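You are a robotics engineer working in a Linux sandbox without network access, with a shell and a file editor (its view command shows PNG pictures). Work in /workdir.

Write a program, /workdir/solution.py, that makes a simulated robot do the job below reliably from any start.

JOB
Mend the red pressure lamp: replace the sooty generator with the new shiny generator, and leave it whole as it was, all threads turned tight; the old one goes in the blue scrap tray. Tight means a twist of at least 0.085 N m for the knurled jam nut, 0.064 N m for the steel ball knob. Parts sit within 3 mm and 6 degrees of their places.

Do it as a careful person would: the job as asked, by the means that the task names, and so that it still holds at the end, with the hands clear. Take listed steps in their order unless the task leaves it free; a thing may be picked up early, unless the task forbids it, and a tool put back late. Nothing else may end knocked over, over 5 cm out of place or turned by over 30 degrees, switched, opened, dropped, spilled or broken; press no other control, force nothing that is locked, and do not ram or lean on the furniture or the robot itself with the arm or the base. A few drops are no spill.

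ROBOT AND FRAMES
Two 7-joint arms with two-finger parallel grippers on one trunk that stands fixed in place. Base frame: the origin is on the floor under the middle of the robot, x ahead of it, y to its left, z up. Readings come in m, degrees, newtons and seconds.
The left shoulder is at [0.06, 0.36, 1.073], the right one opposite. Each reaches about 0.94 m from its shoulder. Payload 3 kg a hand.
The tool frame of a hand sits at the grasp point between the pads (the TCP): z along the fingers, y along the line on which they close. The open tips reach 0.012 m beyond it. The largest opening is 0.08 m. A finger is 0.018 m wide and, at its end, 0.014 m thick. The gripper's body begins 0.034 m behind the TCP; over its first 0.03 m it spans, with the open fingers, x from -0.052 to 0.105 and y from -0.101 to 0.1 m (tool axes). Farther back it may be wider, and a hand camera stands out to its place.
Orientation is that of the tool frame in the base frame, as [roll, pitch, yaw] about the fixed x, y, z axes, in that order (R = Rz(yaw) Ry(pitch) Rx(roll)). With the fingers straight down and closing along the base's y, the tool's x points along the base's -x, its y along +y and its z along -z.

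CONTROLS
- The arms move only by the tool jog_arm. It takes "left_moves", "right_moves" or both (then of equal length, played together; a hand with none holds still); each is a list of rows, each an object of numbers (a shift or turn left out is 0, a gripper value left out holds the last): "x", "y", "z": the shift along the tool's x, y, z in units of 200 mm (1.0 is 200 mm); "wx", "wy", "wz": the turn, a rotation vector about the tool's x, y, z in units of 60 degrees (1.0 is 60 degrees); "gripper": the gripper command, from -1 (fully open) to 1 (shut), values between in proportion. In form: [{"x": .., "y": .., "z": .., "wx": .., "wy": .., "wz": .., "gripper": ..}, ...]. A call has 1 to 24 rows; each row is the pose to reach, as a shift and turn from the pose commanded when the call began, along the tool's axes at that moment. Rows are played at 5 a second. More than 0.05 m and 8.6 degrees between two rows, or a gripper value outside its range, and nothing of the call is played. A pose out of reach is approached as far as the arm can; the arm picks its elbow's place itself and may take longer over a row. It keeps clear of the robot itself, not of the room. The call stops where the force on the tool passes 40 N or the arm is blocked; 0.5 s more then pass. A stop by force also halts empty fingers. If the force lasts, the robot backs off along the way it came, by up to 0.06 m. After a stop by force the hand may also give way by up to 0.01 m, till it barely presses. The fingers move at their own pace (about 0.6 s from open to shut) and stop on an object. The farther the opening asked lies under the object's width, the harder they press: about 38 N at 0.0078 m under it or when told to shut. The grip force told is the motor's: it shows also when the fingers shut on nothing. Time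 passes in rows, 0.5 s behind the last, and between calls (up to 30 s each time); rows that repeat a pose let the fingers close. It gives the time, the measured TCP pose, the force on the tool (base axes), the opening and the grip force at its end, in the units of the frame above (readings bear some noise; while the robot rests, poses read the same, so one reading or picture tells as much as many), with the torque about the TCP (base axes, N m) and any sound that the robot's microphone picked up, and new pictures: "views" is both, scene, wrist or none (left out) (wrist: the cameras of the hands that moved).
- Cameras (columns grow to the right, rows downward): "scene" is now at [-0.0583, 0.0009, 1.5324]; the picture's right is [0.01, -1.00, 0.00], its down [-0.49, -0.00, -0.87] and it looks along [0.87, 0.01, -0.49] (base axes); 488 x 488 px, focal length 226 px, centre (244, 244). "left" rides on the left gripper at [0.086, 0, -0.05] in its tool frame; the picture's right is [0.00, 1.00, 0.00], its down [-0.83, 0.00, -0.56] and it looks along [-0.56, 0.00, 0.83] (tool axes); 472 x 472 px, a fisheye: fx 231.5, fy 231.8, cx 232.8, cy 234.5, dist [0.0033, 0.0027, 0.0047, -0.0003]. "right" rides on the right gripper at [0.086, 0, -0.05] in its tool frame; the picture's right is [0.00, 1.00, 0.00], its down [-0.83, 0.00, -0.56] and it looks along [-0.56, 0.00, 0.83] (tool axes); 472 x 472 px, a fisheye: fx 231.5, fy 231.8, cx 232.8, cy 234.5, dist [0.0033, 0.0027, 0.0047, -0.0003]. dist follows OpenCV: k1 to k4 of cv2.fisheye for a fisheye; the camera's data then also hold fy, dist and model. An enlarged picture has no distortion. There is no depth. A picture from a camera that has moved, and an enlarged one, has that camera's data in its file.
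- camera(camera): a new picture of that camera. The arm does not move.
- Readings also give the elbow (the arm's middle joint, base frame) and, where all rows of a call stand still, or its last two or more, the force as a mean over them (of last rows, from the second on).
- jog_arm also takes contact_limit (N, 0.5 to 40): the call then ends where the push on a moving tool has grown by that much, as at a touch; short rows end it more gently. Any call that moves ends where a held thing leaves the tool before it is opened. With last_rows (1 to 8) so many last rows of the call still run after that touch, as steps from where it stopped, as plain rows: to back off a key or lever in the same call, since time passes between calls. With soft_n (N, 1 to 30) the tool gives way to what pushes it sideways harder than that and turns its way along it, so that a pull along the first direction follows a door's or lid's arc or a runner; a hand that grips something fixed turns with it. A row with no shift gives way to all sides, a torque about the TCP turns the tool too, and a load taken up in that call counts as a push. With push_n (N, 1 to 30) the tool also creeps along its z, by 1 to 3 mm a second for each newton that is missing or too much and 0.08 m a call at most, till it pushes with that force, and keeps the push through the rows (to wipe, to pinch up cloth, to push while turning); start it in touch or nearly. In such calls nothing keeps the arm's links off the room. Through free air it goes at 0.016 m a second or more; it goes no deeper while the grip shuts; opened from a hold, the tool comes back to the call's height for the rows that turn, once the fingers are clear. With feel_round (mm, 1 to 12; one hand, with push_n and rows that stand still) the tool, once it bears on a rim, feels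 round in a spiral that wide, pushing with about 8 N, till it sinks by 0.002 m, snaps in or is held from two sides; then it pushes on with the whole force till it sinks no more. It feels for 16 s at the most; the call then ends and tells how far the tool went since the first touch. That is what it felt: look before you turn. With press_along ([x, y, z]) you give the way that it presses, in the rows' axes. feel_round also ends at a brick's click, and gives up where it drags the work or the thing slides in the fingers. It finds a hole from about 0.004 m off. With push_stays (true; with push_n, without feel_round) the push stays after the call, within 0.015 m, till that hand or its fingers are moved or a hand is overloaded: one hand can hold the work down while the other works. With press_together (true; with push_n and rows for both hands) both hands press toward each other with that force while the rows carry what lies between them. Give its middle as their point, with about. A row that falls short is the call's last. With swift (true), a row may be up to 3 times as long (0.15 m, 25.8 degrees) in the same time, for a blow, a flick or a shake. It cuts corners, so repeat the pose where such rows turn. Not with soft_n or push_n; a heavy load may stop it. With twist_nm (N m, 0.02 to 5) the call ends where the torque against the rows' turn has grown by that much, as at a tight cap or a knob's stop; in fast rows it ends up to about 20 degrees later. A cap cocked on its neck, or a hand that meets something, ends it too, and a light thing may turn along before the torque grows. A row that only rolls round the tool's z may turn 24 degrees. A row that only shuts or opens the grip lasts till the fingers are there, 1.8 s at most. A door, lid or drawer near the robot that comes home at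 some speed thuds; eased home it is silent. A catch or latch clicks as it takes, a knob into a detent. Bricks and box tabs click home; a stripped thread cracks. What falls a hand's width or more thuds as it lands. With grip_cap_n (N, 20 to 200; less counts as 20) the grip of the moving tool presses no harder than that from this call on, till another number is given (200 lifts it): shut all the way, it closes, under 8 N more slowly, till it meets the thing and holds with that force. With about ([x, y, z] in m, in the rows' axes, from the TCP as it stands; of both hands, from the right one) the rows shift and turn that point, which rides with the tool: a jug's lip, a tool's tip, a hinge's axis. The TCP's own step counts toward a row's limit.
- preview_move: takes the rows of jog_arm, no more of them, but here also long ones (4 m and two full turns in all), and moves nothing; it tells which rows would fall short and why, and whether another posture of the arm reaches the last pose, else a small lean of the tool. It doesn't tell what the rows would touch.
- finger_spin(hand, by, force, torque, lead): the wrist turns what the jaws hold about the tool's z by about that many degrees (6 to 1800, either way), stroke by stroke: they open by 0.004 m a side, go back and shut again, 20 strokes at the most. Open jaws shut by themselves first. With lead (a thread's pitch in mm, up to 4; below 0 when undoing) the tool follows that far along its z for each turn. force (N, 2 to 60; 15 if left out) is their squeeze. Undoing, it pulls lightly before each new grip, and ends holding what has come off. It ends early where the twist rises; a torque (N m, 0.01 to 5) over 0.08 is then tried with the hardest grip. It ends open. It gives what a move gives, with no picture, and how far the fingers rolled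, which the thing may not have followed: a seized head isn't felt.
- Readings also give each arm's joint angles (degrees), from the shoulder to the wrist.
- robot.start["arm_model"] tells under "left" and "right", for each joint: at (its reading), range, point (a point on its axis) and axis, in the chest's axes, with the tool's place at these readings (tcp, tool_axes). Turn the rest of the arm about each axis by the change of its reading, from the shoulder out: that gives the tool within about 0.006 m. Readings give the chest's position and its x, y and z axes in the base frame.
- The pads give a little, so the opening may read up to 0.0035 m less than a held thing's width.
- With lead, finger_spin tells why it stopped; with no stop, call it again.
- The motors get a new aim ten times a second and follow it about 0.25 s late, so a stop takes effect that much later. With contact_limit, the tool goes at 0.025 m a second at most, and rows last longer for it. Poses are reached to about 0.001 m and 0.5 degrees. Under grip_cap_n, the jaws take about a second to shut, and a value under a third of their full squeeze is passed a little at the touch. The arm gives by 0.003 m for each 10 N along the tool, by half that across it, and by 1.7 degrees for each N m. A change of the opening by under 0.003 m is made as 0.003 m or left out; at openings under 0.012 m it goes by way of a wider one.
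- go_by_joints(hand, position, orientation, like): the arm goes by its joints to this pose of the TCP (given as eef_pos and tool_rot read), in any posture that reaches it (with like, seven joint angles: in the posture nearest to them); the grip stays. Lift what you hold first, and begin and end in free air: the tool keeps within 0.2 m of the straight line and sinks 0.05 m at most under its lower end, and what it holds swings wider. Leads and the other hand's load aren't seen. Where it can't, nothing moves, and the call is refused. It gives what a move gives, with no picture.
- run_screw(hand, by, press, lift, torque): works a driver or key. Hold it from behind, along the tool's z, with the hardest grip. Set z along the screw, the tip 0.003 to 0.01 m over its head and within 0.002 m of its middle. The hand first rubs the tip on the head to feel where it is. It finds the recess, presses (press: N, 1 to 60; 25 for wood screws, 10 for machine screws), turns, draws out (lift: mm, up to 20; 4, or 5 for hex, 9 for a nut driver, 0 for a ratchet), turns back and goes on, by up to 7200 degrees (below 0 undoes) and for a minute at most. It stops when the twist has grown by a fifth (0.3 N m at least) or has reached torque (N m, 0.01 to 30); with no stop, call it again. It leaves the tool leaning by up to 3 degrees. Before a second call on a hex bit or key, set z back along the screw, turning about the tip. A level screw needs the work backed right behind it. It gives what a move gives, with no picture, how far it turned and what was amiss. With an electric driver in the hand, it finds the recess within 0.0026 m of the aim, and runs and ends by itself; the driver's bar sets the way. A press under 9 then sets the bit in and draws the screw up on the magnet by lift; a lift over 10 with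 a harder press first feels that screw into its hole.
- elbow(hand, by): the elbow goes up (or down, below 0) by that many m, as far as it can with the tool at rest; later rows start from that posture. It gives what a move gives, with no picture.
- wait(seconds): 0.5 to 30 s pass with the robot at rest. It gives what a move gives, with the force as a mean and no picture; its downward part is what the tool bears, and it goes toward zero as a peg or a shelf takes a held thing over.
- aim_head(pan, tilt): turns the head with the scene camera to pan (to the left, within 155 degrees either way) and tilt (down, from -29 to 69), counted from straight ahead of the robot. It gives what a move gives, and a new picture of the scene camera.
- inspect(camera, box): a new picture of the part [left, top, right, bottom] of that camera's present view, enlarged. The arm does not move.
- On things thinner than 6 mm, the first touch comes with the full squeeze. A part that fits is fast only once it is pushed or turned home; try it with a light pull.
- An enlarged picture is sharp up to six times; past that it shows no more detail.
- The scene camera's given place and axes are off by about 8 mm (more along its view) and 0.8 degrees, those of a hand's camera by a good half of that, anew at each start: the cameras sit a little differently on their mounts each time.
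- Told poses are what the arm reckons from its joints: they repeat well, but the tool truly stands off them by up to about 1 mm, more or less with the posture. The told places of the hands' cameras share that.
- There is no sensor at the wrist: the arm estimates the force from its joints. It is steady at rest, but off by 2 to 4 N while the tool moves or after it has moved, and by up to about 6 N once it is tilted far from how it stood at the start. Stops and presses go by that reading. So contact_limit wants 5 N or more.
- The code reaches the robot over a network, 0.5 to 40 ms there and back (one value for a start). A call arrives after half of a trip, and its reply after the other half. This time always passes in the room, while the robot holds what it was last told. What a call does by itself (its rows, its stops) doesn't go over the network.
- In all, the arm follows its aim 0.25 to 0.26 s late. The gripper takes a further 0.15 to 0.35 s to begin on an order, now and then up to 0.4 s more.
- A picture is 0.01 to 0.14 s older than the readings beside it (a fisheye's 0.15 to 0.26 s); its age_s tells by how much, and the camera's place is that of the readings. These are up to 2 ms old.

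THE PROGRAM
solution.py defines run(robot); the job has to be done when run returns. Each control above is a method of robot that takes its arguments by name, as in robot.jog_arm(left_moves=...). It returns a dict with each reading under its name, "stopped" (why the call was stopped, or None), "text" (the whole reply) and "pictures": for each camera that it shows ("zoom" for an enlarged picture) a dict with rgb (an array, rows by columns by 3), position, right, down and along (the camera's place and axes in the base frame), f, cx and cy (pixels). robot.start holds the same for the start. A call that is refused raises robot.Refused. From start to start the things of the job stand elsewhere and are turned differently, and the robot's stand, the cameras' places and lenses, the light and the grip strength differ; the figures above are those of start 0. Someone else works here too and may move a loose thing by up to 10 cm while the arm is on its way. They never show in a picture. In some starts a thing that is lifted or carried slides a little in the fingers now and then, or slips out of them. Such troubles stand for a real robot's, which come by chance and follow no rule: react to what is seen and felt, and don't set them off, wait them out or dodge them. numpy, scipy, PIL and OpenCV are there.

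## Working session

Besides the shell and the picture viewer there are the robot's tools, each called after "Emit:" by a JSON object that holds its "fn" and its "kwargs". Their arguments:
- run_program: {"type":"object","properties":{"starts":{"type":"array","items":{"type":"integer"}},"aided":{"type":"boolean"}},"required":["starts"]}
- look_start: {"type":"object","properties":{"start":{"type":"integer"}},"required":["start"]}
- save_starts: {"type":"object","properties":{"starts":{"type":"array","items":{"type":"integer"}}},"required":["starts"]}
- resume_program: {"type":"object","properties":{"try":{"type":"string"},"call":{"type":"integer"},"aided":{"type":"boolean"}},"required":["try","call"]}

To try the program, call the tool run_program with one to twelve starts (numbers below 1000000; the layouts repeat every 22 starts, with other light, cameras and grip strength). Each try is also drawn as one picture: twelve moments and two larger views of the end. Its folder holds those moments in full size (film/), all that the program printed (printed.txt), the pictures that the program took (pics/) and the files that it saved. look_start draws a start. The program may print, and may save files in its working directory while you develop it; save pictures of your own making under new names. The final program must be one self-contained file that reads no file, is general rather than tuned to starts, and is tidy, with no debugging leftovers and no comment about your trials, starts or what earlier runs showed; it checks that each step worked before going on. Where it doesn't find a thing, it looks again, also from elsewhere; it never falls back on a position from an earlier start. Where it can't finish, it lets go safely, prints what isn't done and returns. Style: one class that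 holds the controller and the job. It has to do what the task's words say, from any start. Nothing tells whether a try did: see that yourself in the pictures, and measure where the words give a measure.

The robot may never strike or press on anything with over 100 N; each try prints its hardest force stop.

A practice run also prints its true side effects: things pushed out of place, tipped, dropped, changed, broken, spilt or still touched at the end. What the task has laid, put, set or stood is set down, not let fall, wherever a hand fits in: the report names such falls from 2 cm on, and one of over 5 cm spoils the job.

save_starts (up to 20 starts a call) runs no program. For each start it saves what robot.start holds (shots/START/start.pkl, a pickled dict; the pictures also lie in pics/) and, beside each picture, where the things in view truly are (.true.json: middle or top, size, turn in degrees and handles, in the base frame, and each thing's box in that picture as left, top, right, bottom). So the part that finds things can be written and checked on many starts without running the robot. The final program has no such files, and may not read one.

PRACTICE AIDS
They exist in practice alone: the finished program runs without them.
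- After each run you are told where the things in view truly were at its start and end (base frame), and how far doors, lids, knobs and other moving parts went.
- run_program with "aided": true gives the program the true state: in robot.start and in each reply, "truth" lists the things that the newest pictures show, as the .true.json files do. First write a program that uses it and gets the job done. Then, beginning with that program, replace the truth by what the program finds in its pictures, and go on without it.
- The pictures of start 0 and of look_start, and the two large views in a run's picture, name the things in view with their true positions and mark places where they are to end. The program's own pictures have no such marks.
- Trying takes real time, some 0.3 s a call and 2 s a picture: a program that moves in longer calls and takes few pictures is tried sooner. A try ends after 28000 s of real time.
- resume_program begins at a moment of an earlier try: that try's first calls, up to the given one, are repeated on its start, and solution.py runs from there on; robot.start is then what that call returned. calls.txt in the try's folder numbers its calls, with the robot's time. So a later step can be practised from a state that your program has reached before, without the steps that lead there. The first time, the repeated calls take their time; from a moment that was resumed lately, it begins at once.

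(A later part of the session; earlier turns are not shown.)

```bash
cd /workdir && sed -n 330,720p dev/final.py
```

```text
        scores.append((match * weights).sum(1) / np.maximum(weights.sum(1), .4 * shows.sum(1) + 1))
    return np.concatenate(scores)


def nearest_edges(view, pixels, normals, reach):
    """For each point the way along its normal to the likeliest edge, and how clear that edge is."""
    steps = np.arange(-2 * reach - 2, 2 * reach + 2.1, .5)
    across = pixels[:, None] + normals[:, None] * steps[:, None]
    slope = np.linalg.norm(np.gradient(sample(view['image'], across), axis=1), axis=2) * 2
    before, peak, after = slope[:, :-2], slope[:, 1:-1], slope[:, 2:]
    clear = (peak > before) * (peak >= after) * peak ** 2 / (peak ** 2 + .03 ** 2)
    best = (clear * np.sqrt(peak) * np.exp(-.5 * (steps[1:-1] / reach) ** 2)).argmax(1)
    before, peak, after, clear = (values[np.arange(len(best)), best] for values in (before, peak, after, clear))
    return steps[best + 1] + .25 * (before - after) / np.minimum(before - 2 * peak + after, -1e-9), clear


def refine(views, shape, state, guess, spread, reaches):
    """Robust least squares that draws the model's edges onto those of the pictures."""
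    free = np.flatnonzero(spread)
    units = np.eye(12)[free] * spread
    for reach in reaches:
        slopes, gaps, weights = [], [], []
        for view in views:
            pixels, normals, weight, _ = drawn(view, shape, np.vstack([state, state + units * 1e-3]))
            gap, clear = nearest_edges(view, pixels[0], normals[0], reach)
            slopes.append(((pixels[1:] - pixels[0]) * normals[0]).sum(2).T * 1e3)
            gaps.append(gap)
            weights.append(weight[0] * clear)
        slopes, gaps, weights = np.vstack(slopes), np.concatenate(gaps), np.concatenate(weights)
        step, to_guess = np.zeros(len(free)), (guess - state)[free] / spread[free]
        for scale in (reach, reach / 2, reach / 2):
            weighted = slopes.T * .3 * weights / (1 + ((gaps - slopes @ step) / scale) ** 2) ** 2
            step = np.linalg.solve(weighted @ slopes + 4 * np.eye(len(free)), weighted @ gaps + 4 * to_guess)
        state = state + step @ units
    return state


def locate(view, shape, foot, spread, mount, budget=12000, keep=8, by_tint=False):
    """The likeliest fits of a model near foot, best first. spread bounds its place and then its turn.

    budget bounds the number of states tried; by_tint leaves out those whose middle has the wrong colour.
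    """
    guess = np.r_[foot, 0, 0, 0, mount]
    spread = np.pad(np.array(spread, float), (0, 12 - len(spread)))
    units = np.eye(12)[np.flatnonzero(spread)] * spread
    pixels, normals, _, shows = drawn(view, shape, np.vstack([guess, guess + units * 1e-3]))
    travel = np.sqrt(((((pixels[1:] - pixels[0]) * normals[0]).sum(2) * 1e3)[:, shows[0]] ** 2).mean(1))
    pitch = 2.
    while np.prod(2 * np.round(travel / pitch) + 1) > budget:
        pitch *= 1.05
    counts = np.round(travel / pitch).astype(int)
    cells = np.indices(2 * counts + 1).reshape(len(units), -1).T - counts
    states = guess + cells / np.maximum(counts, 1) @ units
    scores, fits, tried = np.full(len(states), -1.), [], np.ones(len(states), bool)
    if by_tint:
        fitting = np.pad(cv2.dilate(tinted(view, shape) * view['free'], np.ones((5, 5))), (0, 1))
        middles = project(view, mount, states[:, :3] + shape['turn'][:, 2] * shape['middle'])
        x, y = np.clip(middles, -1, np.array(fitting.shape[::-1]) - 1).T
        tried = fitting[y, x] > 0
    if tried.any():
        scores[tried] = support(view, shape, states[tried], pitch / 2)
    while len(fits) < keep and scores.max() > -1:
        best = scores.argmax()
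        scores[np.abs(cells - cells[best]).max(1) <= 2] = -1
        state = refine([view], shape, states[best], guess, spread, (pitch + 1, 2.5, 2, 1.5, 1.5))
        turn = rotations(state[3:6]) @ shape['turn']
        middle = state[:3] + shape['turn'][:, 2] * shape['middle']
        fits.append(SimpleNamespace(foot=middle - turn[:, 2] * shape['middle'], middle=middle, turn=turn,
                                    support=support(view, shape, state[None])[0]))
    return sorted(fits, key=lambda fit: -fit.support)


def has_tint(view, shape, fit, mount):
    """Whether the picture has the model's colour inside its outline."""
    pixels, _, weights, _ = drawn(view, dict(shape, turn=fit.turn), np.r_[fit.foot, 0, 0, 0, mount][None])
    rim = pixels[weights > .5].astype(np.int32)
    if len(rim) < 5:
        return False
    inside = cv2.fillConvexPoly(np.zeros(view['free'].shape, np.uint8), cv2.convexHull(rim), 1) * view['free'] > 0
    return tinted(view, shape)[inside].sum() > inside.sum() / 2


def colour_mask(view, channel, ratio):
    """Where one colour channel outweighs both others by that ratio."""
    rgb = cv2.GaussianBlur(view['rgb'].astype(np.float32), (0, 0), 1.) + 8
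    return ((rgb[..., channel] > ratio * np.delete(rgb, channel, 2).max(2)) * view['free'] > 0).astype(np.uint8)


def red_patches(view, mount):
    """The camera's place and the ways to the largest red patches, each as long as if the patch were the hood."""
    red = cv2.morphologyEx(colour_mask(view, 0, 1.7), cv2.MORPH_CLOSE, np.ones((5, 5)))
    cv2.drawContours(red, cv2.findContours(red, cv2.RETR_EXTERNAL, cv2.CHAIN_APPROX_SIMPLE)[0], -1, 1, cv2.FILLED)
    inside = cv2.distanceTransform(red, cv2.DIST_L2, 5)
    for _ in range(3):
        _, radius, _, middle = cv2.minMaxLoc(inside)
        if radius > view['f'] / 40:
            cv2.circle(inside, middle, int(radius * 1.5), 0, cv2.FILLED)
            eye, ray = rays(view, mount, np.array(middle))
            yield eye, ray * MODELS['hood']['rings'][0, 0] * view['f'] / radius


def find_hood(views, mount):
    """The foot of the red hood, tried at the red patches of some pictures, or None."""
    fits = [locate(view, MODELS['hood'], eye + way * share - .015 * UP, [.03] * 3, mount, 5000)[0]
            for view in views for eye, way in red_patches(view, mount) for share in (.6, .7, .8, .9, 1.)]
    best = max(fits, key=lambda fit: fit.support, default=None)
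    return best.foot if best and best.support > MODELS['hood']['least'] + .1 else None


def find_tray(view, z):
    """The blue tray whose rim is at height z: its middle, its direction and the covered share of its floor."""
    blue, trays = colour_mask(view, 2, 1.25), []
    patches = cv2.morphologyEx(blue, cv2.MORPH_CLOSE, np.ones((25, 25)))
    for contour in cv2.findContours(patches, cv2.RETR_EXTERNAL, cv2.CHAIN_APPROX_SIMPLE)[0]:
        eye, ways = rays(view, np.zeros(6), contour[:, 0])
        if ways[:, 2].max() < -.2:
            corners = eye + ways * (z - eye[2]) / ways[:, 2:]
            middle, sides, angle = cv2.minAreaRect(corners[:, :2].astype(np.float32))
            inside = cv2.drawContours(np.zeros_like(blue), [contour], -1, 1, cv2.FILLED)
            inside = cv2.distanceTransform(inside, cv2.DIST_L2, 5)
            floor = (inside >= .35 * inside.max()) * view['free'] > 0
            trays.append(SimpleNamespace(misfit=np.abs(np.sort(sides) - TRAY_SIDES).max(), middle=level(middle, z),
                                         yaw=angle + 90 * (sides[1] > sides[0]),
                                         covered=(floor > blue).sum() / max(floor.sum(), 1)))
    best = min(trays, key=lambda tray: tray.misfit, default=None)
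    return best if best and best.misfit < .025 else None


class Mender:
    """The controller and the job. A step that goes wrong raises RuntimeError and is then tried again."""

    def __init__(self, robot):
        self.robot, self.now, self.at_rest = robot, robot.start, False
        self.lenses = robot.start.get('pictures')
        self.aims = {hand: (self.heading(hand), 0) for hand in SHOULDERS}
        self.held = dict.fromkeys(SHOULDERS)
        self.mount = np.zeros(6)
        self.board, self.board_yaw, self.burner_yaw = None, 0., 0.
        self.places, self.tray = {}, None
        # How parts that were lost from the hand or from sight are turned; they may have toppled.
        self.fallen = {}

    # ------------------------------------------------------------ the arms

    def call(self, control, **arguments):
        reply = getattr(self.robot, control)(**arguments)
        self.at_rest = control in ('wait', 'inspect')
        if 'left_eef_pos' in reply:
            self.now = reply
        return reply

    def tcp(self, hand='left'):
        return np.array(self.now[hand + '_eef_pos'])

    def tool(self, hand='left'):
        return Rotation.from_euler('xyz', self.now[hand + '_tool_rot'], degrees=True).as_matrix()

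    def heading(self, hand, near=0.):
        """The hand's yaw, counted so that it lies within half a turn of near."""
        return near + wrap(bearing(self.tool(hand)[:, 1]) - 90 - near)

    def jog(self, rows, hand='left', **limits):
        """Plays rows. Returns False if a contact or twist limit ended them."""
        stop = self.call('jog_arm', **{hand + '_moves': rows}, **limits)['stopped']
        unasked = stop and 'as much as' not in stop and 'amount asked' not in stop
        if unasked:
            self.call('wait', seconds=1.5)
        self.check_hold(hand)
        if unasked:
            raise RuntimeError(stop)
        return not stop

    def move(self, to, yaw=None, tilt=None, hand='left', step=.04, turn=8., opening=None, **limits):
        """Moves the TCP straight to a point. Returns False if a limit stopped it on the way."""
        last_yaw, last_tilt = self.aims[hand]
        yaw, tilt = last_yaw if yaw is None else yaw, last_tilt if tilt is None else tilt
        while True:
            start, axes, last_yaw = self.tcp(hand), self.tool(hand), self.heading(hand, last_yaw)
            swing = yaw - last_yaw
            tip = rotation_vector(rotations(-swing * UP) @ attitude(yaw, tilt) @ axes.T)
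            count = int(max(np.linalg.norm(to - start) / step, np.hypot(swing, np.linalg.norm(tip)) / turn))
            while True:
                count += 1
                shares = np.arange(1, min(count, 24) + 1) / count
                shifts = np.outer(shares, to - start)
                tools = [leaned(hand, start + shift, rotations(share * swing * UP) @ rotations(share * tip) @ axes)
                         for share, shift in zip(shares, shifts)]
                if all(np.linalg.norm(rotation_vector(a.T @ b)) < 8.5 for a, b in zip([axes] + tools, tools)):
                    break
            rows = [jog_row(axes.T @ shift, rotation_vector(axes.T @ tool)) for shift, tool in zip(shifts, tools)]
            if opening is not None:
                rows[0]['gripper'] = 1 - opening / .04
            try:
                arrived = self.jog(rows, hand, **limits)
            finally:
                last_yaw = self.heading(hand, last_yaw + swing * shares[-1] / 2)
                self.aims[hand] = last_yaw, tilt
            if not arrived or count <= 24:
                self.aims[hand] = yaw, tilt
                if arrived and np.linalg.norm(self.tcp(hand) - to) > .015:
                    raise RuntimeError(f'the {hand} hand falls short of its aim')
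                return arrived

    def rise(self, by, hand='left', **options):
        return self.move(self.tcp(hand) + by * UP, hand=hand, **options)

    def grip(self, opening, hand='left', force=200):
        self.jog([{'gripper': 1 - opening / .04}], hand, grip_cap_n=force)

    def travel(self, to, yaw, tilt=0, opening=None):
        """Takes the empty left hand to a point: up, over everything and down, unless it is nearly there."""
        if apart(self.tcp(), to) > .01 or abs(yaw - self.aims['left'][0]) > 10 or tilt != self.aims['left'][1]:
            height = max(self.top() + .04, self.board[2] + .29, to[2])
            if self.tcp()[2] < height - .005:
                self.move(level(self.tcp(), height))
            self.move(level(to, height), yaw, tilt, opening=opening)
        self.move(to, yaw, tilt, opening=opening)

    def rest_left(self):
        """Takes the left hand aside, and brings its elbow back over the forearm if it has wandered."""
        self.travel(self.on_board(-.14, .13, .36), -60)
        joints = list(self.now['left_joint angles'])
        if abs(joints[2] - 8) > 12:
            joints[0], joints[2] = joints[0] + joints[2] - 8, 8
            with suppress(self.robot.Refused):
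                self.call('go_by_joints', hand='left', position=self.now['left_eef_pos'],
                          orientation=self.now['left_tool_rot'], like=joints)

    def rest_right(self):
        """Draws the right hand back along its fingers and takes it aside."""
        if np.linalg.norm(self.tcp('right') - RIGHT_REST) > .02:
            self.rise(.015, 'right')
            self.move(self.tcp('right') - .1 * self.tool('right')[:, 2], hand='right')
            self.move(level(self.tcp('right'), max(self.tcp('right')[2], self.board[2] + .18)), hand='right')
            self.move(RIGHT_REST, 40, 30, 'right')

    # ------------------------------------------------------------ where things are

    def on_board(self, *place):
        return self.board + rotations(self.board_yaw * UP) @ place

    def lamp_yaw(self):
        return bearing(self.places['gallery'] - self.places['stub'])

    def on_lamp(self, *place):
        return self.places['gallery'] + rotations(self.lamp_yaw() * UP) @ place

    def seat(self, name):
        return self.places[PARTS[name].base] + PARTS[name].seat * UP

    def mouth(self, name):
        """Where a part comes to rest on the lamp before it is screwed or pushed home."""
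        return self.seat(name) + PARTS[name].proud * UP

    def parking(self, name):
        if name in DECK_PLACES:
            return self.on_lamp(*DECK_PLACES[name])
        if name in BOARD_PLACES:
            return self.on_board(*BOARD_PLACES[name])
        return self.places['block'] + (.003 if name == 'burner' else 0) * UP

    def turn(self, name):
        return self.fallen.get(name, rotations(self.burner_yaw * UP))

    def is_near(self, name, place, within=.012):
        return np.linalg.norm(self.places[name] - place) < within and lean(self.turn(name)) < 25

    def is_astray(self, name):
        return not self.is_near(name, self.seat(name)) and not self.is_near(name, self.parking(name))

    def ground(self, point):
        """The point of the board, or of the table round it, that lies under a point."""
        off = np.abs((point - self.board) @ rotations(self.board_yaw * UP))[:2] > BOARD_HALF
        return level(point, self.board[2] - BOARD_THICK * off.any())

    def tubes(self, without=None):
        """Upright tubes (middle of the top, outer and inner radius) that contain all that stands on the board."""
        away = [without] + [held.name for held in self.held.values() if held]
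        tubes = [(*self.on_lamp(*tube[:3]), *tube[3:]) for tube in LAMP_BODY]
        tubes += [(*self.on_board(*tube[:3]), *tube[3:]) for tube in FIXTURES]
        tubes += [(*foot + height * UP, radius, -1) for name, foot in self.places.items()
                  if name in PARTS and name not in away for radius, height in PARTS[name].columns]
        if self.tray and without:
            rim = [(x / 10 * TRAY_SIDES[1], y / 8 * TRAY_SIDES[0], 0) for x in range(-5, 6) for y in range(-4, 5)
                   if abs(x) == 5 or abs(y) == 4]
            tubes += [(*self.tray.middle + rotations(self.tray.yaw * UP) @ point, .003, -1) for point in rim]
        return np.array(tubes)

    def top(self):
        return self.tubes()[:, 2].max()

    def room(self, hand, tcp, tool, opening, floor, without=None):
        """The least gap between the hand in that pose and other things, unknown ones beyond the board included."""
        points, tubes = arm_points(hand, tcp, tool, opening), self.tubes(without)
        x, y, z = ((points - self.board) @ rotations(self.board_yaw * UP)).T
        beyond = np.maximum(np.minimum(.17 - x, .3 - y), np.maximum(z - .28, -BOARD_HALF[0] - x)).min()
        over = points[:, 2].min() - min(floor, self.board[2])
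        return min(4 * over, beyond, gap(points[points[:, 2] < tubes[:, 2].max() + .012], tubes), .012)

    # ------------------------------------------------------------ looking

    def look(self, point, size, hand='left'):
        """An enlarged picture that shows about that size round a point."""
        if not self.at_rest:
            self.call('wait', seconds=.5)
        lens, mount = self.lenses[hand], self.mount * (hand == 'left')
        eye, axes = camera(dict(tcp=self.tcp(hand), tool=self.tool(hand)), mount)
        ray = axes @ (point - eye)
        aside = np.hypot(ray[0], ray[1]) + 1e-9
        half = np.clip(lens['f'] * np.arctan2(size / 2, np.linalg.norm(ray)), 40, 160)
        middle = (lens['cx'], lens['cy']) + lens['f'] * np.arctan2(aside, ray[2]) * ray[:2] / aside
        middle = np.clip(middle, 20 + half, len(lens['rgb']) - 20 - half)
        reply = self.call('inspect', camera=hand, box=[int(edge) for edge in (*(middle - half), *(middle + half))])
        return make_view(reply['pictures']['zoom'], self.tcp(hand), self.now[hand + '_opening'], mount)

    def sight(self, name, ground, spread, budget=12000):
        """A look for a thing that rests over a point, in each posture that it may have: the picture and the fits."""
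        shape, fits = MODELS[name], []
        postures = [(rotations(self.burner_yaw * UP), 40 * (name == 'burner'))]
        if name in self.fallen and PARTS[name].rights:
            postures.append((rotations([0, 90, 0]), 180))
            if PARTS[name].length < 4 * PARTS[name].radius:
                postures.append((rotations([0, 180, 0]), 0))
        view = self.look(ground + shape['middle'] * UP, shape['size'] + 2 * max(spread - .015, 0))
        if name in self.fallen and ground[2] < self.board[2] + DECK / 2:
            fount = [radius * toward(angle) + z * UP for radius, z in FOUNT for angle in range(0, 360, 15)]
            leave_out(view, self.mount, [self.places['gallery'] + fount])
        for turn, twist in postures:
            foot = level(ground - turn[:, 2] * shape['middle'], ground[2] + foot_height(name, turn))
            fits += locate(view, dict(shape, turn=turn), foot, [spread, spread, 0, 0, 0, twist], self.mount,
                           budget * (1 + twist // 45), int(8 + 200 * spread), spread > .02)
        return view, sorted(fits, key=lambda fit: -fit.support)

    def note(self, name, fit):
        shift = fit.foot - self.places[name]
        for moved in ('gallery', 'stub', 'stud') if name == 'gallery' else (name,):
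            self.places[moved] = self.places[moved] + shift
        if name in self.fallen:
            self.fallen[name] = fit.turn
        if name == 'burner':
            self.burner_yaw = bearing(fit.turn[:, 0])

    def find(self, name, spread=.008):
        """Looks for a thing where it should be, and notes its exact place. Returns whether it is there."""
        ground = self.places[name]
        if name in self.fallen:
            turn = self.fallen[name]
            ground = level(ground + turn[:, 2] * MODELS[name]['middle'], ground[2] - foot_height(name, turn))
        fit = self.sight(name, ground, spread)[1][0]
        found = fit.support > MODELS[name]['least'] + .05 * (name in self.fallen)
        if found:
            self.note(name, fit)
        return found

    def search(self, name):
        """Looks for a part all over the board and the lamp's deck. Returns whether it is found."""
        shape, found, tubes = MODELS[name], [], self.tubes(name)
        self.fallen.setdefault(name, self.turn(name))
        areas = [(self.on_board(0, y, 0), .13) for y in (-.22, 0, .22)]
        if PARTS[name].base == 'stub':
            areas.append((self.on_lamp(0, 0, DECK), .045))

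        def plausible(view, fits):
            return (fit for fit in fits if (name == 'globe' or gap(fit.middle[None], tubes) > 0)
                    and has_tint(view, shape, fit, self.mount))

        for ground, spread in areas:
            for guess in islice(plausible(*self.sight(name, ground, spread, 80000)), 3):
                under = level(guess.middle, ground[2]) if ground[2] > self.board[2] else self.ground(guess.middle)
                found += islice(plausible(*self.sight(name, under, .008)), 1)
        best = max(found, key=lambda fit: fit.support, default=None)
        if best and best.support > shape['least'] + .1:
            self.note(name, best)
            return True
        return False

    def spot(self, name):
        """Finds a thing: from here if it can be seen, else from other places."""
        if self.find(name):
            return
        for yaw, tilt, shift in VANTAGES:
            self.travel(level(self.places[name] + shift, max(self.top() + .05, self.board[2] + .3)), yaw, tilt)
            if self.find(name) or name in PARTS and self.search(name):
                return
        raise RuntimeError(f'the {name} is nowhere to be seen')

    # ------------------------------------------------------------ ways to grip a part

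    def hold(self, name, yaw, tilt, along=None):
        """How a hand would hold a part as it rests, at along from its foot and with the tips off the ground.
```

```bash
cd /workdir && sed -n 720,1060p dev/final.py
```

```text
        A part on its side swings into line as the jaws shut: across them, or end to end between them.
        Which way it goes is sure unless they meet it corner to corner.
        """
        part, tool, foot, turn = PARTS[name], attitude(yaw, tilt), self.places[name], self.turn(name)
        width, along, skew, sure, tips = part.width, along or part.grip, 0, True, .001
        if 60 < lean(turn) < 120:
            skew, corner = wrap(2 * (yaw - bearing(turn[:, 2]))) / 2, bearing((part.width, part.length))
            sure, tips = abs(abs(skew) - corner) > 18, max(part.radius - .0045, tips)
            if abs(skew) > corner:
                width, along, skew = part.length, part.length / 2, skew - np.copysign(90, skew)
        point, aligned = foot + along * turn[:, 2], rotations(skew * UP) @ turn
        tcp = point + part.beside * toward(yaw - 90)
        tcp[2] = max(tcp[2], foot[2] - foot_height(name, turn) + tips + np.abs(tool[2]) @ (.01, 0, .012))
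        spare, (cos, sin, _) = part.opening - part.width, toward(abs(skew))
        return SimpleNamespace(name=name, width=width, opening=width + spare, gape=(width + .018 * sin) / cos + spare,
                               yaw=yaw, tilt=tilt, tcp=tcp, sure=sure, end=None, turn=tool.T @ aligned,
                               foot=tool.T @ (point - along * aligned[:, 2] - tcp))

    def ease(self, hold, foot, yaw, tilt, opening):
        """The room that the left hand has round a part so held, its foot at that point; -1 if out of reach."""
        tool = attitude(yaw, tilt)
        tcp, floor = foot - tool @ hold.foot, foot[2] - foot_height(hold.name, tool @ hold.turn)
        if opening > .0801 or not YAWS[0] <= yaw <= YAWS[1] or not in_reach('left', tcp, tool):
            return -1
        return self.room('left', tcp, tool, opening, floor, hold.name)

    def holds(self, name, near=0):
        """The ways to hold a stray part that there is room for, the easiest first."""
        part, turn, holds = PARTS[name], self.turn(name), []
        upright = lean(turn) < 25
        alongs = [part.grip] if upright else {min(part.grip, part.length - .002), part.length / 2}
        for swing, tilt, along in product(range(0, 360, 15), (0, 15, 25, 45, -20, -35, -45, -50), alongs):
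            yaw = ((near if upright else bearing(turn[:, 2])) + swing - YAWS[0]) % 360 + YAWS[0]
            hold = self.hold(name, yaw, tilt, along)
            room = hold.sure and self.ease(hold, hold.tcp + attitude(yaw, tilt) @ hold.foot, yaw, tilt, hold.gape)
            if room > MARGIN:
                holds.append((1e-5 * (abs(tilt) + abs(yaw - near)) + .1 * hold.gape - room, hold))
        distinct = {}
        for _, hold in sorted(holds, key=lambda way: way[0]):
            distinct.setdefault((hold.tilt, *np.round(hold.foot, 3), *np.round(hold.turn[:, 2], 1)), hold)
        return list(distinct.values())

    def ends(self, hold, ground, wanted, slack):
        """The hold with each end (foot, yaw, tilt) that sets its part on a point, leaning within slack of wanted."""
        outward = bearing(ground - SHOULDERS['left'])
        misses = {tilt: abs(lean(attitude(0, tilt) @ hold.turn) - wanted) for tilt in range(-80, 81, 5)}
        for tilt in sorted(misses, key=lambda tilt: misses[tilt] + .01 * abs(tilt - hold.tilt))[:1 + slack // 4]:
            for swing in (50, 65, 35, 80, 20, 0) + (-30, -60, -90, -120, 110, 140, 180) * (abs(tilt) < 40):
                yaw = (outward + swing - 180 * (tilt < 0) - YAWS[0]) % 360 + YAWS[0]
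                turn = attitude(yaw, tilt) @ hold.turn
                foot = level(ground - turn[:, 2] * PARTS[hold.name].length / 2 * (wanted > 0),
                             ground[2] + foot_height(hold.name, turn))
                if misses[tilt] < slack + 1 and self.ease(hold, foot, yaw, tilt, hold.opening) > MARGIN:
                    yield SimpleNamespace(**dict(vars(hold), end=(foot, yaw, tilt), axis=turn[:, 2]))

    def plan(self, name, yaw, tilt):
        """A hold for a part, or None. Unless it has the part upright at the given tilt, it comes with an end.

        The end stands the part at its parking place, or else lays it on its side where that is easier to do.
        """
        if not self.is_astray(name):
            return self.hold(name, yaw, tilt)
        holds = self.holds(name, yaw)
        if lean(self.turn(name)) < 25:
            return next((hold for hold in holds if hold.tilt == tilt), None) or self.way_to_stand(holds)
        armward = toward(bearing(SHOULDERS['left'] - self.board))
        ways = (self.way_to_lay(holds, ground, [armward]) for ground in self.clearings(name))
        return self.way_to_stand(holds) or max(filter(None, ways), key=self.promise, default=None)

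    def promise(self, way):
        """How good it is to lay a part down that way: best if it can be stood up from there."""
        name, before = way.name, (self.places[way.name], self.turn(way.name))
        turn = rotations(bearing(way.axis) * UP) @ rotations([0, 90, 0])
        self.places[name], self.fallen[name] = way.end[0], turn
        holds = self.holds(name)
        promise = bool(self.way_to_stand(holds)), len(holds)
        self.places[name], self.fallen[name] = before
        return promise

    def way_to_stand(self, holds):
        """The hold and end that stand a part most nearly upright at its parking place, or None."""
        ends = (self.ends(hold, self.parking(hold.name), 0, PARTS[hold.name].rights) for hold in holds)
        ways = filter(None, (next(ways, None) for ways in ends))
        return max(ways, key=lambda way: round(way.axis[2], 2), default=None)

    def way_to_lay(self, holds, ground, directions):
        """The hold and end that lay a part on a point with its axis nearest to one of some directions, or None."""
        ways = [way for hold in holds for way in self.ends(hold, ground, 90, 16 * (lean(self.turn(hold.name)) > 120))]
        return max(ways, key=lambda way: round((directions @ way.axis).max(), 1), default=None)

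    def clearings(self, name):
        """Points well apart with room for a part to lie."""
        tubes, points = self.tubes(name), [self.parking(name)] * (name in DECK_PLACES)
        grid = [self.on_board(x, y, 0) for x in np.arange(-.075, .08, .025) for y in np.arange(-.24, .25, .02)]
        for point in sorted(grid, key=lambda point: point[0]):
            if gap(point[None], tubes) > PARTS[name].length / 4 + .015 and all(apart(point, p) > .045 for p in points):
                points.append(point)
        return points[:8]

    # ------------------------------------------------------------ taking a part

    def take(self, name, yaw, tilt=0):
        """Gets a part upright into the left hand, in stages if it has toppled."""
        for _ in range(4):
            self.pick(name, lambda: self.plan(name, yaw, tilt))
            if not self.held['left'].end:
                self.fallen.pop(name, None)
                return
            self.shift_held()
        raise RuntimeError(f'the {name} does not stay upright')

    def pick(self, name, plan):
        """Grips a part with the hold that plan gives: follows it if it has been moved, loosens it if it is fitted."""
        if self.held['left']:
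            return
        if name in self.fallen:
            self.spot(name)
        for _ in range(5):
            hold, foot, axis = plan(), self.places[name], self.turn(name)[:, 2]
            if not hold:
                raise RuntimeError(f'the hand has no room round the {name}')
            self.travel(hold.tcp + PARTS[name].hover * UP, hold.yaw, hold.tilt, hold.gape)
            self.spot(name)
            if np.linalg.norm(self.places[name] - foot) < .008 and self.turn(name)[:, 2] @ axis > .99:
                self.reach(hold, hold.tcp + self.places[name] - foot)
                loosen = {'knob': self.unscrew_knob, 'burner': self.pull_burner, 'nut': self.unscrew_nut}.get(name)
                return loosen(hold) if loosen and self.is_near(name, self.seat(name)) else self.grasp(hold)
        raise RuntimeError(f'the {name} does not stay in one place')

    def reach(self, hold, point):
        """Lowers the open fingers round a part."""
        self.travel(point + PARTS[hold.name].hover * .7 * UP, hold.yaw, hold.tilt)
        if not self.move(point, contact_limit=7) and not self.move(point, contact_limit=6):
            if self.tcp()[2] > point[2] + .006:
                raise RuntimeError(f'something is in the way of the {hold.name}')
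            point = self.tcp() + .001 * UP
        self.move(point)

    def grasp(self, hold, hand='left'):
        self.grip(0, hand, PARTS[hold.name].force)
        if abs(self.now[hand + '_opening'] - hold.width) > .003:
            raise RuntimeError(f'the {hold.name} is not between the fingers')
        if lean(self.turn(hold.name)) < 25:
            hold.foot = self.tool(hand).T @ (self.places[hold.name] - self.tcp(hand))
            hold.turn = self.tool(hand).T @ self.turn(hold.name)
        self.held[hand] = hold

    def shift_held(self):
        """Turns the held part over, high above everything, and sets it down at the end of its hold."""
        name, (foot, yaw, tilt), height = self.held['left'].name, self.held['left'].end, self.top() + .07
        self.lift(height)
        self.carry(level(foot, height), yaw, tilt)
        self.set_down(lambda _: foot, .03)
        self.fallen[name] = self.tool() @ self.held['left'].turn
        self.open_fingers()
        self.rise(PARTS[name].hover, step=.015)
        self.spot(name)

    def check_hold(self, hand):
        """Raises if the hand has lost its part, after noting where that most likely is."""
        held = self.held[hand]
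        if held and self.now[hand + '_opening'] < held.width / 2:
            foot, self.held[hand] = self.held_foot(hand), None
            known = [self.mouth(held.name), self.parking(held.name)]
            self.places[held.name] = next((place for place in known if apart(place, foot) < .015), self.ground(foot))
            self.fallen[held.name] = rotations(self.burner_yaw * UP)
            raise RuntimeError(f'the {held.name} slipped out of the fingers')

    # ------------------------------------------------------------ carrying and setting down

    def held_foot(self, hand='left'):
        return self.tcp(hand) + self.tool(hand) @ self.held[hand].foot

    def measure_hold(self):
        """Looks at how the part sits in the fingers, for it may have slid."""
        held = self.held['left']
        shape, twist = dict(MODELS[held.name], turn=self.tool() @ held.turn), 5 * (held.name == 'burner')
        view = self.look(self.held_foot() + shape['middle'] * UP, shape['size'])
        same, slid = (locate(view, shape, self.held_foot() - drop * UP, [.002, .002, span, 0, 0, twist], self.mount)[0]
                      for drop, span in ((0, .001), (.007, .012)))
        fit = slid if slid.support > same.support + .06 else same
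        if fit.support > shape['least']:
            held.foot, held.turn = self.tool().T @ (fit.foot - self.tcp()), self.tool().T @ fit.turn

    def carry(self, foot, yaw=None, tilt=None, **options):
        """Moves the held part's foot straight to a point."""
        yaw, tilt = (last if new is None else new for last, new in zip(self.aims['left'], (yaw, tilt)))
        tool = attitude(yaw, tilt)
        for _ in range(3):
            tcp = foot - tool @ self.held['left'].foot
            tool = leaned('left', tcp, attitude(yaw, tilt))
        return self.move(tcp, yaw, tilt, **options)

    def lift(self, height):
        """Draws the held part straight up, gently at first, till its foot is at that height."""
        foot = self.held_foot()
        if not self.carry(level(foot, min(foot[2] + .03, height)), step=.005, contact_limit=12):
            raise RuntimeError(f"the {self.held['left'].name} is caught")
        self.carry(level(foot, height), step=.015)
        self.measure_hold()
        if self.held_foot()[2] < height - .003:
            self.carry(level(foot, height))

    def set_down(self, place, entry, landmark=None):
        """Lowers the held part till it rests at place(name). At entry above that, it is lined up by sight."""
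        name = self.held['left'].name
        for nudge in NUDGES:
            self.carry(place(name) + entry * UP, contact_limit=8)
            self.measure_hold()
            if landmark:
                self.find(landmark)
            foot = place(name) + nudge
            self.carry(foot + entry * UP, contact_limit=10)
            self.carry(foot + min(.008, entry / 2) * UP, step=.004, contact_limit=6)
            rests = not self.carry(foot - .007 * UP, step=.002, contact_limit=5)
            if rests and self.held_foot()[2] > foot[2] + .0035:
                self.measure_hold()
            if rests and self.held_foot()[2] < foot[2] + .0035:
                self.places[name] = place(name)
                return
            self.carry(level(self.held_foot(), foot[2] + entry), step=.01)
        raise RuntimeError(f'the {name} does not go into its place')

    def put(self, place, yaw, entry, landmark=None):
        """Carries the held part over everything and sets it down."""
        height = self.top() + .02
        self.lift(height)
        self.carry(level(place(self.held['left'].name), height), yaw)
        self.set_down(place, entry, landmark)

    def open_fingers(self, hand='left'):
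        held, self.held[hand] = self.held[hand], None
        self.grip(held.opening, hand)
        return held.name

    def confirm(self, name, place):
        """Backs off from a part that has been let go, and checks that it stands at its place."""
        self.places[name] = place
        self.rise(PARTS[name].hover, step=.015)
        self.spot(name)
        if not self.is_near(name, place, .004):
            raise RuntimeError(f'the {name} does not stand where it was put')

    def release(self):
        name = self.open_fingers()
        self.confirm(name, self.places[name])

    def park(self, yaw, entry=.025, landmark=None):
        self.put(self.parking, yaw, entry, landmark)
        self.release()

    # ------------------------------------------------------------ threads and the snap

    def spin(self, by, **options):
        """Turns what is between the fingers with the wrist. Returns why it stopped, or ''."""
        yaw, joint = self.aims['left'][0], self.now['left_joint angles'][6]
        reply = self.call('finger_spin', hand='left', by=by, lead=float(np.sign(by) * THREAD_PITCH * 1000), **options)
        self.aims['left'] = self.heading('left', yaw + self.now['left_joint angles'][6] - joint), 0
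        return reply['stopped'] or ''

    def unscrew_knob(self, hold):
        if not any('come off' in self.spin(-1080) for _ in range(5)):
            raise RuntimeError('the knob does not come off')
        self.places['knob'] = self.tcp() - PARTS['knob'].grip * UP
        self.grasp(hold)

    def nut_yaws(self):
        """The ends of a stroke on the nut, on the side where the wrist never comes straight."""
        first = bearing(self.places['stub'] - SHOULDERS['left']) + 17 - 180
        return first, first + STROKE

    def track_lamp(self):
        """Notes how the lamp has turned about the nut. Returns by how much."""
        before, stub = self.lamp_yaw(), self.places['stub']
        self.find('gallery', .015)
        self.places['stub'] = stub
        return abs(wrap(self.lamp_yaw() - before))

    def unscrew_nut(self, hold):
        """The generator stands in the way of the palm, so the tilted hand turns the nut from the side."""
        nut, (first, last) = PARTS['nut'], self.nut_yaws()
        point, lead = self.tcp() - .001 * UP, THREAD_PITCH * 1.25 * STROKE / 360
        self.places['stub'] = level(self.places['nut'], self.board[2])
        on_thread = self.places['nut'][2] < self.mouth('nut')[2] - .002
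        for strokes in (22 * on_thread, 3, 3, 3):
            for _ in range(strokes):
                self.move(point, first, turn=8.3)
                self.grip(0, force=20)
                point[2] = min(point[2] + lead, self.mouth('nut')[2] + nut.grip)
                self.move(point, last, turn=7.3)
                self.grip(nut.opening)
            self.track_lamp()
            self.places['nut'] = self.mouth('nut')
            self.move(self.mouth('nut') + nut.grip * UP)
            self.grasp(hold)
            if self.rise(.008, step=.002, contact_limit=6):
                return
            self.move(point)
            self.open_fingers()
        raise RuntimeError('the nut does not come off')

    def twist(self, angle, count):
        """Turns the nut clockwise in count rows while pressing the lamp down. Returns whether it resisted."""
        path = [(.0035, 0), (.007, 0), (.007, 0)] + [(.007, angle * (row + 1) / count) for row in range(count)]
        down = self.tool().T @ -UP
        rows = [jog_row(depth * down, turn * down) for depth, turn in path + [(.007, angle), (0, angle)]]
        resisted = not self.jog(rows, twist_nm=.25)
        self.aims['left'] = self.heading('left', self.aims['left'][0]), self.aims['left'][1]
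        return resisted

    def screw_nut(self):
        """Runs the nut down with quick strokes, then twists till it holds out twice or the lamp turns with it."""
        nut, (first, last) = PARTS['nut'], self.nut_yaws()
        point, lead = self.mouth('nut') + (nut.grip - .001) * UP, THREAD_PITCH * 1.25 * STROKE / 360
        self.places['nut'] = self.seat('nut')
        self.track_lamp()
        for _ in range(16):
            self.move(point, last, turn=8.3)
            self.grip(0, force=20)
            point -= lead * UP
            self.move(point - .0007 * UP, first, turn=7.3)
            self.grip(nut.opening)
            if self.track_lamp() > 5:
                break
        for _ in range(12):
            self.move(level(point, self.seat('nut')[2] + nut.grip), last, turn=8.3)
            self.grip(0)
            tight = any(self.twist(STROKE / 3, 8) and self.twist(12, 8) or self.track_lamp() > 5 for _ in range(3))
            self.grip(nut.opening)
            if tight:
                return
        raise RuntimeError('the nut does not tighten')

    def pull_burner(self, hold):
        """Pulls the burner out of its snap while the right hand holds the lamp down."""
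        self.grasp(hold)
        point = self.on_lamp(-.014, -.037, .130)
        try:
            self.move(point - .08 * toward(40) + .025 * UP, 40, 60, 'right', opening=0)
            self.move(point + .009 * UP, hand='right', contact_limit=7)
```

```bash
cd /workdir && sed -n 1060,1366p dev/final.py
```

```text
            self.move(point + .009 * UP, hand='right', contact_limit=7)
            if self.move(point - .008 * UP, hand='right', step=.002, contact_limit=5):
                raise RuntimeError("the right hand does not feel the lamp's deck")
            self.rise(-.003, 'right')
            self.rise(.012, step=.002)
        finally:
            self.rest_right()

    def push_burner(self):
        for force in (26, 28, 30):
            if 'snap' in self.call('jog_arm', left_moves=[{'x': 0}] * 14, push_n=force)['text']:
                return True
        return False

    # ------------------------------------------------------------ the steps of the job

    def survey(self):
        """Finds the lamp, measures the camera's mount on its hood, and finds how the board lies."""
        self.move(RIGHT_REST, 40, 30, 'right')
        for y in (.15, 0, .3):
            self.move(np.array([.55, y, LOOKOUT]), 0, 15)
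            overview = self.look(np.array([.7, y, .9]), .8)
            closer = [self.look(eye + way, .4) for eye, way in red_patches(overview, self.mount)]
            guess = find_hood(closer, self.mount)
            if guess is not None:
                self.move(level(guess, LOOKOUT))
                hood = find_hood([self.look(guess, .25)], self.mount)
                if hood is not None and np.linalg.norm(hood - guess) < .025:
                    break
        else:
            raise RuntimeError('the red lamp is nowhere to be seen')
        self.board = self.calibrate(hood) - PARTS['hood'].seat * UP
        board = locate(overview, MODELS['board'], self.board, [.015, .015, 0, 0, 0, 45], self.mount)[0]
        if board.support < MODELS['board']['least']:
            raise RuntimeError('the repair board is not under the lamp')
        self.board_yaw = self.burner_yaw = bearing(board.turn[:, 0])
        self.places = dict(gallery=self.board, stud=self.board, stub=self.on_board(-STUB_RADIUS, 0, 0),
                           block=self.on_board(*BLOCK))
        self.places.update({name: self.seat(name) for name in PARTS})
        self.places['new generator'] = self.parking('new generator')
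        self.tray = find_tray(overview, self.board[2] + TRAY_RIM)

    def calibrate(self, hood):
        """Finds the mount with which pictures from all round agree on the hood's place, and returns that place."""
        shape, views, feet = MODELS['hood'], [], []
        for yaw, tilt, place in CALIBRATION_POSES:
            self.move(hood + place, yaw, tilt)
            view = self.look(hood + shape['middle'] * UP, shape['size'])
            fit = locate(view, shape, hood, [.02] * 3, self.mount)[0]
            if fit.support > shape['least']:
                views.append(view)
                feet.append(fit.foot)
                hood = np.mean(feet, axis=0)
        if len(views) < 5:
            raise RuntimeError('the hood is not seen from enough sides')
        equations = np.vstack([np.hstack([np.eye(3), -view['tool']]) for view in views])
        hood, shift = np.linalg.lstsq(equations, np.concatenate(feet), rcond=None)[0].reshape(2, 3)
        state = np.r_[hood, 0, 0, 0, self.mount[:3] + shift, self.mount[3:]]
        state = refine(views, shape, state, state, np.repeat([.01, 0, .01, 1], 3), (6, 4, 3, 2, 1.5, 1.5))
        self.mount = state[6:]
        return state[:3]

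    def remove_knob(self):
        self.take('knob', 0)
        self.park(self.board_yaw - 75)

    def remove_hood(self):
        self.take('hood', self.board_yaw - 45)
        self.park(self.board_yaw - 70)

    def measure_lamp_yaw(self):
        """The burner shows how the lamp is turned, and so where the parts under it are."""
        self.travel(self.seat('burner') + .18 * UP, self.board_yaw)
        self.spot('burner')
        self.places['stub'] = self.places['gallery'] - STUB_RADIUS * toward(self.burner_yaw)
        self.places.update({name: self.seat(name) for name in ('cup', 'nut', 'old generator')})

    def remove_globe(self):
        self.take('globe', self.lamp_yaw() - 140, -45)
        self.park(self.board_yaw - 150, .04, 'block')

    def lead_burner(self, place, yaw):
        """Takes the burner between the socket and the block, low and round the generator."""
        height = self.board[2] + .141
        self.lift(height)
        turned = self.aims['left'][0] + wrap(yaw - bearing((self.tool() @ self.held['left'].turn)[:, 0]))
        self.carry(self.on_lamp(.03, .03, .141), turned, step=.02)
        self.carry(level(place('burner'), height), step=.02)
        self.burner_yaw = yaw

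    def remove_burner(self):
        self.take('burner', self.burner_yaw)
        self.lead_burner(self.parking, self.board_yaw)
        self.set_down(self.parking, .05, 'block')
        self.release()

    def remove_cup(self):
        if not self.held['left']:
            self.travel(self.seat('cup') + .09 * UP, self.lamp_yaw())
            self.spot('gallery')
            if apart(self.places['cup'], self.seat('cup')) < .01:
                self.places['cup'] = self.seat('cup')
        self.take('cup', self.lamp_yaw())
        self.park(self.lamp_yaw() + 25)

    def remove_nut(self):
        self.take('nut', self.nut_yaws()[0], -45)
        self.park(self.lamp_yaw() - 120)

    def draw_generator(self, name):
        """The right hand draws the generator out of the lamp from the side."""
        self.rest_left()
        if self.fallen.pop(name, None) is None:
            self.places[name] = self.seat(name)
        point = self.places[name] + PARTS[name].grip * UP
        self.move(point - .07 * toward(50) + .028 * UP, 50, 60, 'right', opening=.03)
        self.move(point - .03 * toward(50) + .003 * UP, 50, 70, 'right')
        self.move(point, hand='right')
        self.grasp(self.hold(name, 50, 70), 'right')
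        self.rise(.04, 'right', step=.005)
        self.move(point - .13 * toward(60) + .05 * UP, hand='right')

    def scrap_fallen(self, name):
        """The left hand takes the generator from where it fell to the tray, unless it lies there."""
        def is_scrapped():
            return apart(self.places[name] + self.turn(name)[:, 2] * PARTS[name].length / 2, floor) < .035

        if not self.held['left']:
            self.rest_left()
            self.tray = self.look_for_tray()
            self.rest_right()
        floor, along = level(self.tray.middle, self.board[2] + TRAY_FLOOR), toward(self.tray.yaw)
        if self.held['left'] or not is_scrapped():
            self.pick(name, lambda: self.way_to_lay(self.holds(name), floor, [along, -along]))
            self.shift_held()
        if not is_scrapped():
            raise RuntimeError(f'the {name} is not seen in the tray')

    def scrap_generator(self):
        name = 'old generator'
        if name in self.fallen and not self.held['left']:
            self.spot(name)
        if lean(self.turn(name)) > 25:
            self.scrap_fallen(name)
        else:
            if not self.held['right']:
                self.draw_generator(name)
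            self.lay_in_tray(name)
        del self.places[name]
        self.rest_right()

    def look_for_tray(self):
        for place in ((-.06, -.19, .24), (0, -.25, .3), (-.03, -.12, .3)):
            self.move(level(self.tcp('right'), max(self.tcp('right')[2], self.board[2] + .2)), hand='right')
            self.move(self.on_board(*place), 40, 0, 'right')
            tray = self.see_tray(level(self.tcp('right'), self.board[2]), .45)
            if tray:
                return tray
        raise RuntimeError('the blue tray is nowhere to be seen')

    def see_tray(self, point, size=.25):
        return find_tray(self.look(point, size, 'right'), self.board[2] + TRAY_RIM)

    def tray_pose(self, tray):
        """TCP and yaw at which the right hand has most room to lay the generator along the tray's middle."""
        yaws = [30 + wrap(2 * (tray.yaw - 30)) / 2 + turn for turn in (0, 15, -15, 30, -30, -180, -165, -195)]
        poses = [(tray.middle + along * toward(yaw), yaw, 2e-5 * abs(yaw - yaws[0]) + .1 * abs(along - .016))
                 for yaw in yaws if yaw > -150 for along in (.016, .008, .024)]
        return max(poses, key=lambda pose: self.room('right', pose[0], attitude(pose[1], -12), .02, 0) - pose[2])[:2]

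    def lay_in_tray(self, name):
        """Lays the generator from the right hand in the tray, and checks that it is seen there."""
        tray = self.look_for_tray()
        for _ in range(4):
            point, yaw = self.tray_pose(tray)
            self.move(point + .15 * UP, yaw, -12, 'right')
            self.move(point + .06 * UP, hand='right')
            expected, tray = tray, self.see_tray(tray.middle) or self.look_for_tray()
            if apart(tray.middle, expected.middle) < .015 and apart(self.tcp('right'), point) < .01:
                break
            self.rise(.09, 'right')
        else:
            raise RuntimeError('the tray does not stay in one place')
        point += tray.middle - expected.middle
        self.move(point + .02 * UP, hand='right', contact_limit=8)
        if not any(not self.move(point - .012 * UP, hand='right', step=.002, contact_limit=5)
                   and self.tcp('right')[2] < point[2] + .01 for _ in range(2)):
            raise RuntimeError("the generator does not reach the tray's floor")
        self.rise(.0015, 'right')
        self.held['right'] = None
        self.grip(.018, 'right')
        self.rise(.13, 'right', step=.02)
        self.tray = self.see_tray(tray.middle)
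        if not self.tray or self.tray.covered < .02:
            self.places[name], self.fallen[name] = self.ground(point), np.eye(3)
            raise RuntimeError(f'the {name} is not seen in the tray')

    def fit_generator(self):
        self.take('new generator', 60)
        self.put(self.seat, 60 + self.lamp_yaw() - self.board_yaw, .033, 'stub')
        self.release()

    def fit_nut(self):
        self.take('nut', self.lamp_yaw() - 120, -45)
        self.put(self.mouth, self.nut_yaws()[1], .087, 'gallery')
        self.open_fingers()
        cup_parked = not self.is_astray('cup')
        self.screw_nut()
        self.confirm('nut', self.seat('nut'))
        self.places['stub'] = level(self.places['nut'], self.board[2])
        self.track_lamp()
        if cup_parked:
            self.places['cup'] = self.parking('cup')
        self.rest_left()

    def fit_cup(self):
        self.take('cup', self.lamp_yaw() + 25)
        self.put(self.seat, self.lamp_yaw(), .063, 'gallery')
        self.release()

    def fit_burner(self):
        self.take('burner', self.burner_yaw)
        self.lead_burner(self.mouth, self.lamp_yaw())
        self.set_down(self.mouth, .026, 'gallery')
        snapped = self.push_burner()
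        self.open_fingers()
        self.jog([jog_row(-.04 * UP, np.zeros(3))])
        self.move(self.seat('burner') + .15 * UP)
        self.confirm('burner', self.seat('burner'))
        if not snapped:
            raise RuntimeError('the burner does not snap home')
        self.places['stud'] = level(self.places['burner'], self.board[2])

    def fit_globe(self):
        self.take('globe', self.board_yaw - 150, -45)
        self.put(self.seat, self.lamp_yaw() - 140, .04, 'gallery')
        self.release()

    def fit_hood(self):
        self.take('hood', self.board_yaw - 70)
        self.put(self.seat, self.lamp_yaw() - 45, .03)
        self.release()
        self.rest_left()

    def fit_knob(self):
        self.take('knob', self.board_yaw - 75)
        self.put(self.mouth, 0, .014, 'stud')
        self.held['left'] = None
        if not any('twist' in self.spin(1080, torque=.1) for _ in range(5)):
            raise RuntimeError('the knob does not tighten')
        self.confirm('knob', self.seat('knob'))
        self.rest_left()

    # ------------------------------------------------------------ the job

    def recover(self):
        """Opens fingers that are shut on anything but their part, and takes an empty right hand aside."""
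        for hand, held in self.held.items():
            if not held and self.now[hand + '_gripper_force'] > 5:
                self.grip(min(self.now[hand + '_opening'] + .011, .08), hand)
        if self.board is not None and not self.held['right']:
            self.rest_right()

    def let_go(self):
        """Sets down whatever is held, at its parking place or else on what lies beneath, and clears the hands."""
        with suppress(RuntimeError, self.robot.Refused):
            if self.held['left']:
                self.park(self.aims['left'][0])
        for hand in SHOULDERS:
            with suppress(RuntimeError, self.robot.Refused):
                if self.held[hand]:
                    self.move(level(self.tcp(hand), self.board[2]), hand=hand, contact_limit=6)
                    self.open_fingers(hand)
        with suppress(RuntimeError, self.robot.Refused):
            self.recover()
            if self.places:
                self.rest_left()

    def attempt(self, what, step):
        for again in range(4):
            try:
                if again:
                    self.recover()
                step()
                return True
            except (RuntimeError, self.robot.Refused) as trouble:
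                print(f'Trying to {what}: {trouble}')
        return False

    def run(self):
        steps = [('find the lamp', self.survey), ('take off the knob', self.remove_knob),
                 ('take off the hood', self.remove_hood), ('see how the lamp is turned', self.measure_lamp_yaw),
                 ('take off the globe', self.remove_globe), ('pull the burner', self.remove_burner),
                 ('take off the cup', self.remove_cup), ('unscrew the jam nut', self.remove_nut),
                 ('scrap the sooty generator', self.scrap_generator), ('fit the new generator', self.fit_generator),
                 ('tighten the jam nut', self.fit_nut), ('fit the cup', self.fit_cup),
                 ('fit the burner', self.fit_burner), ('fit the globe', self.fit_globe),
                 ('fit the hood', self.fit_hood), ('tighten the knob', self.fit_knob)]
        while steps and self.attempt(*steps[0]):
            del steps[0]
        if steps:
            self.let_go()
        print('Not done: ' + ', '.join(what for what, _ in steps) if steps else 'The lamp is mended.')


def run(robot):
    Mender(robot).run()
```

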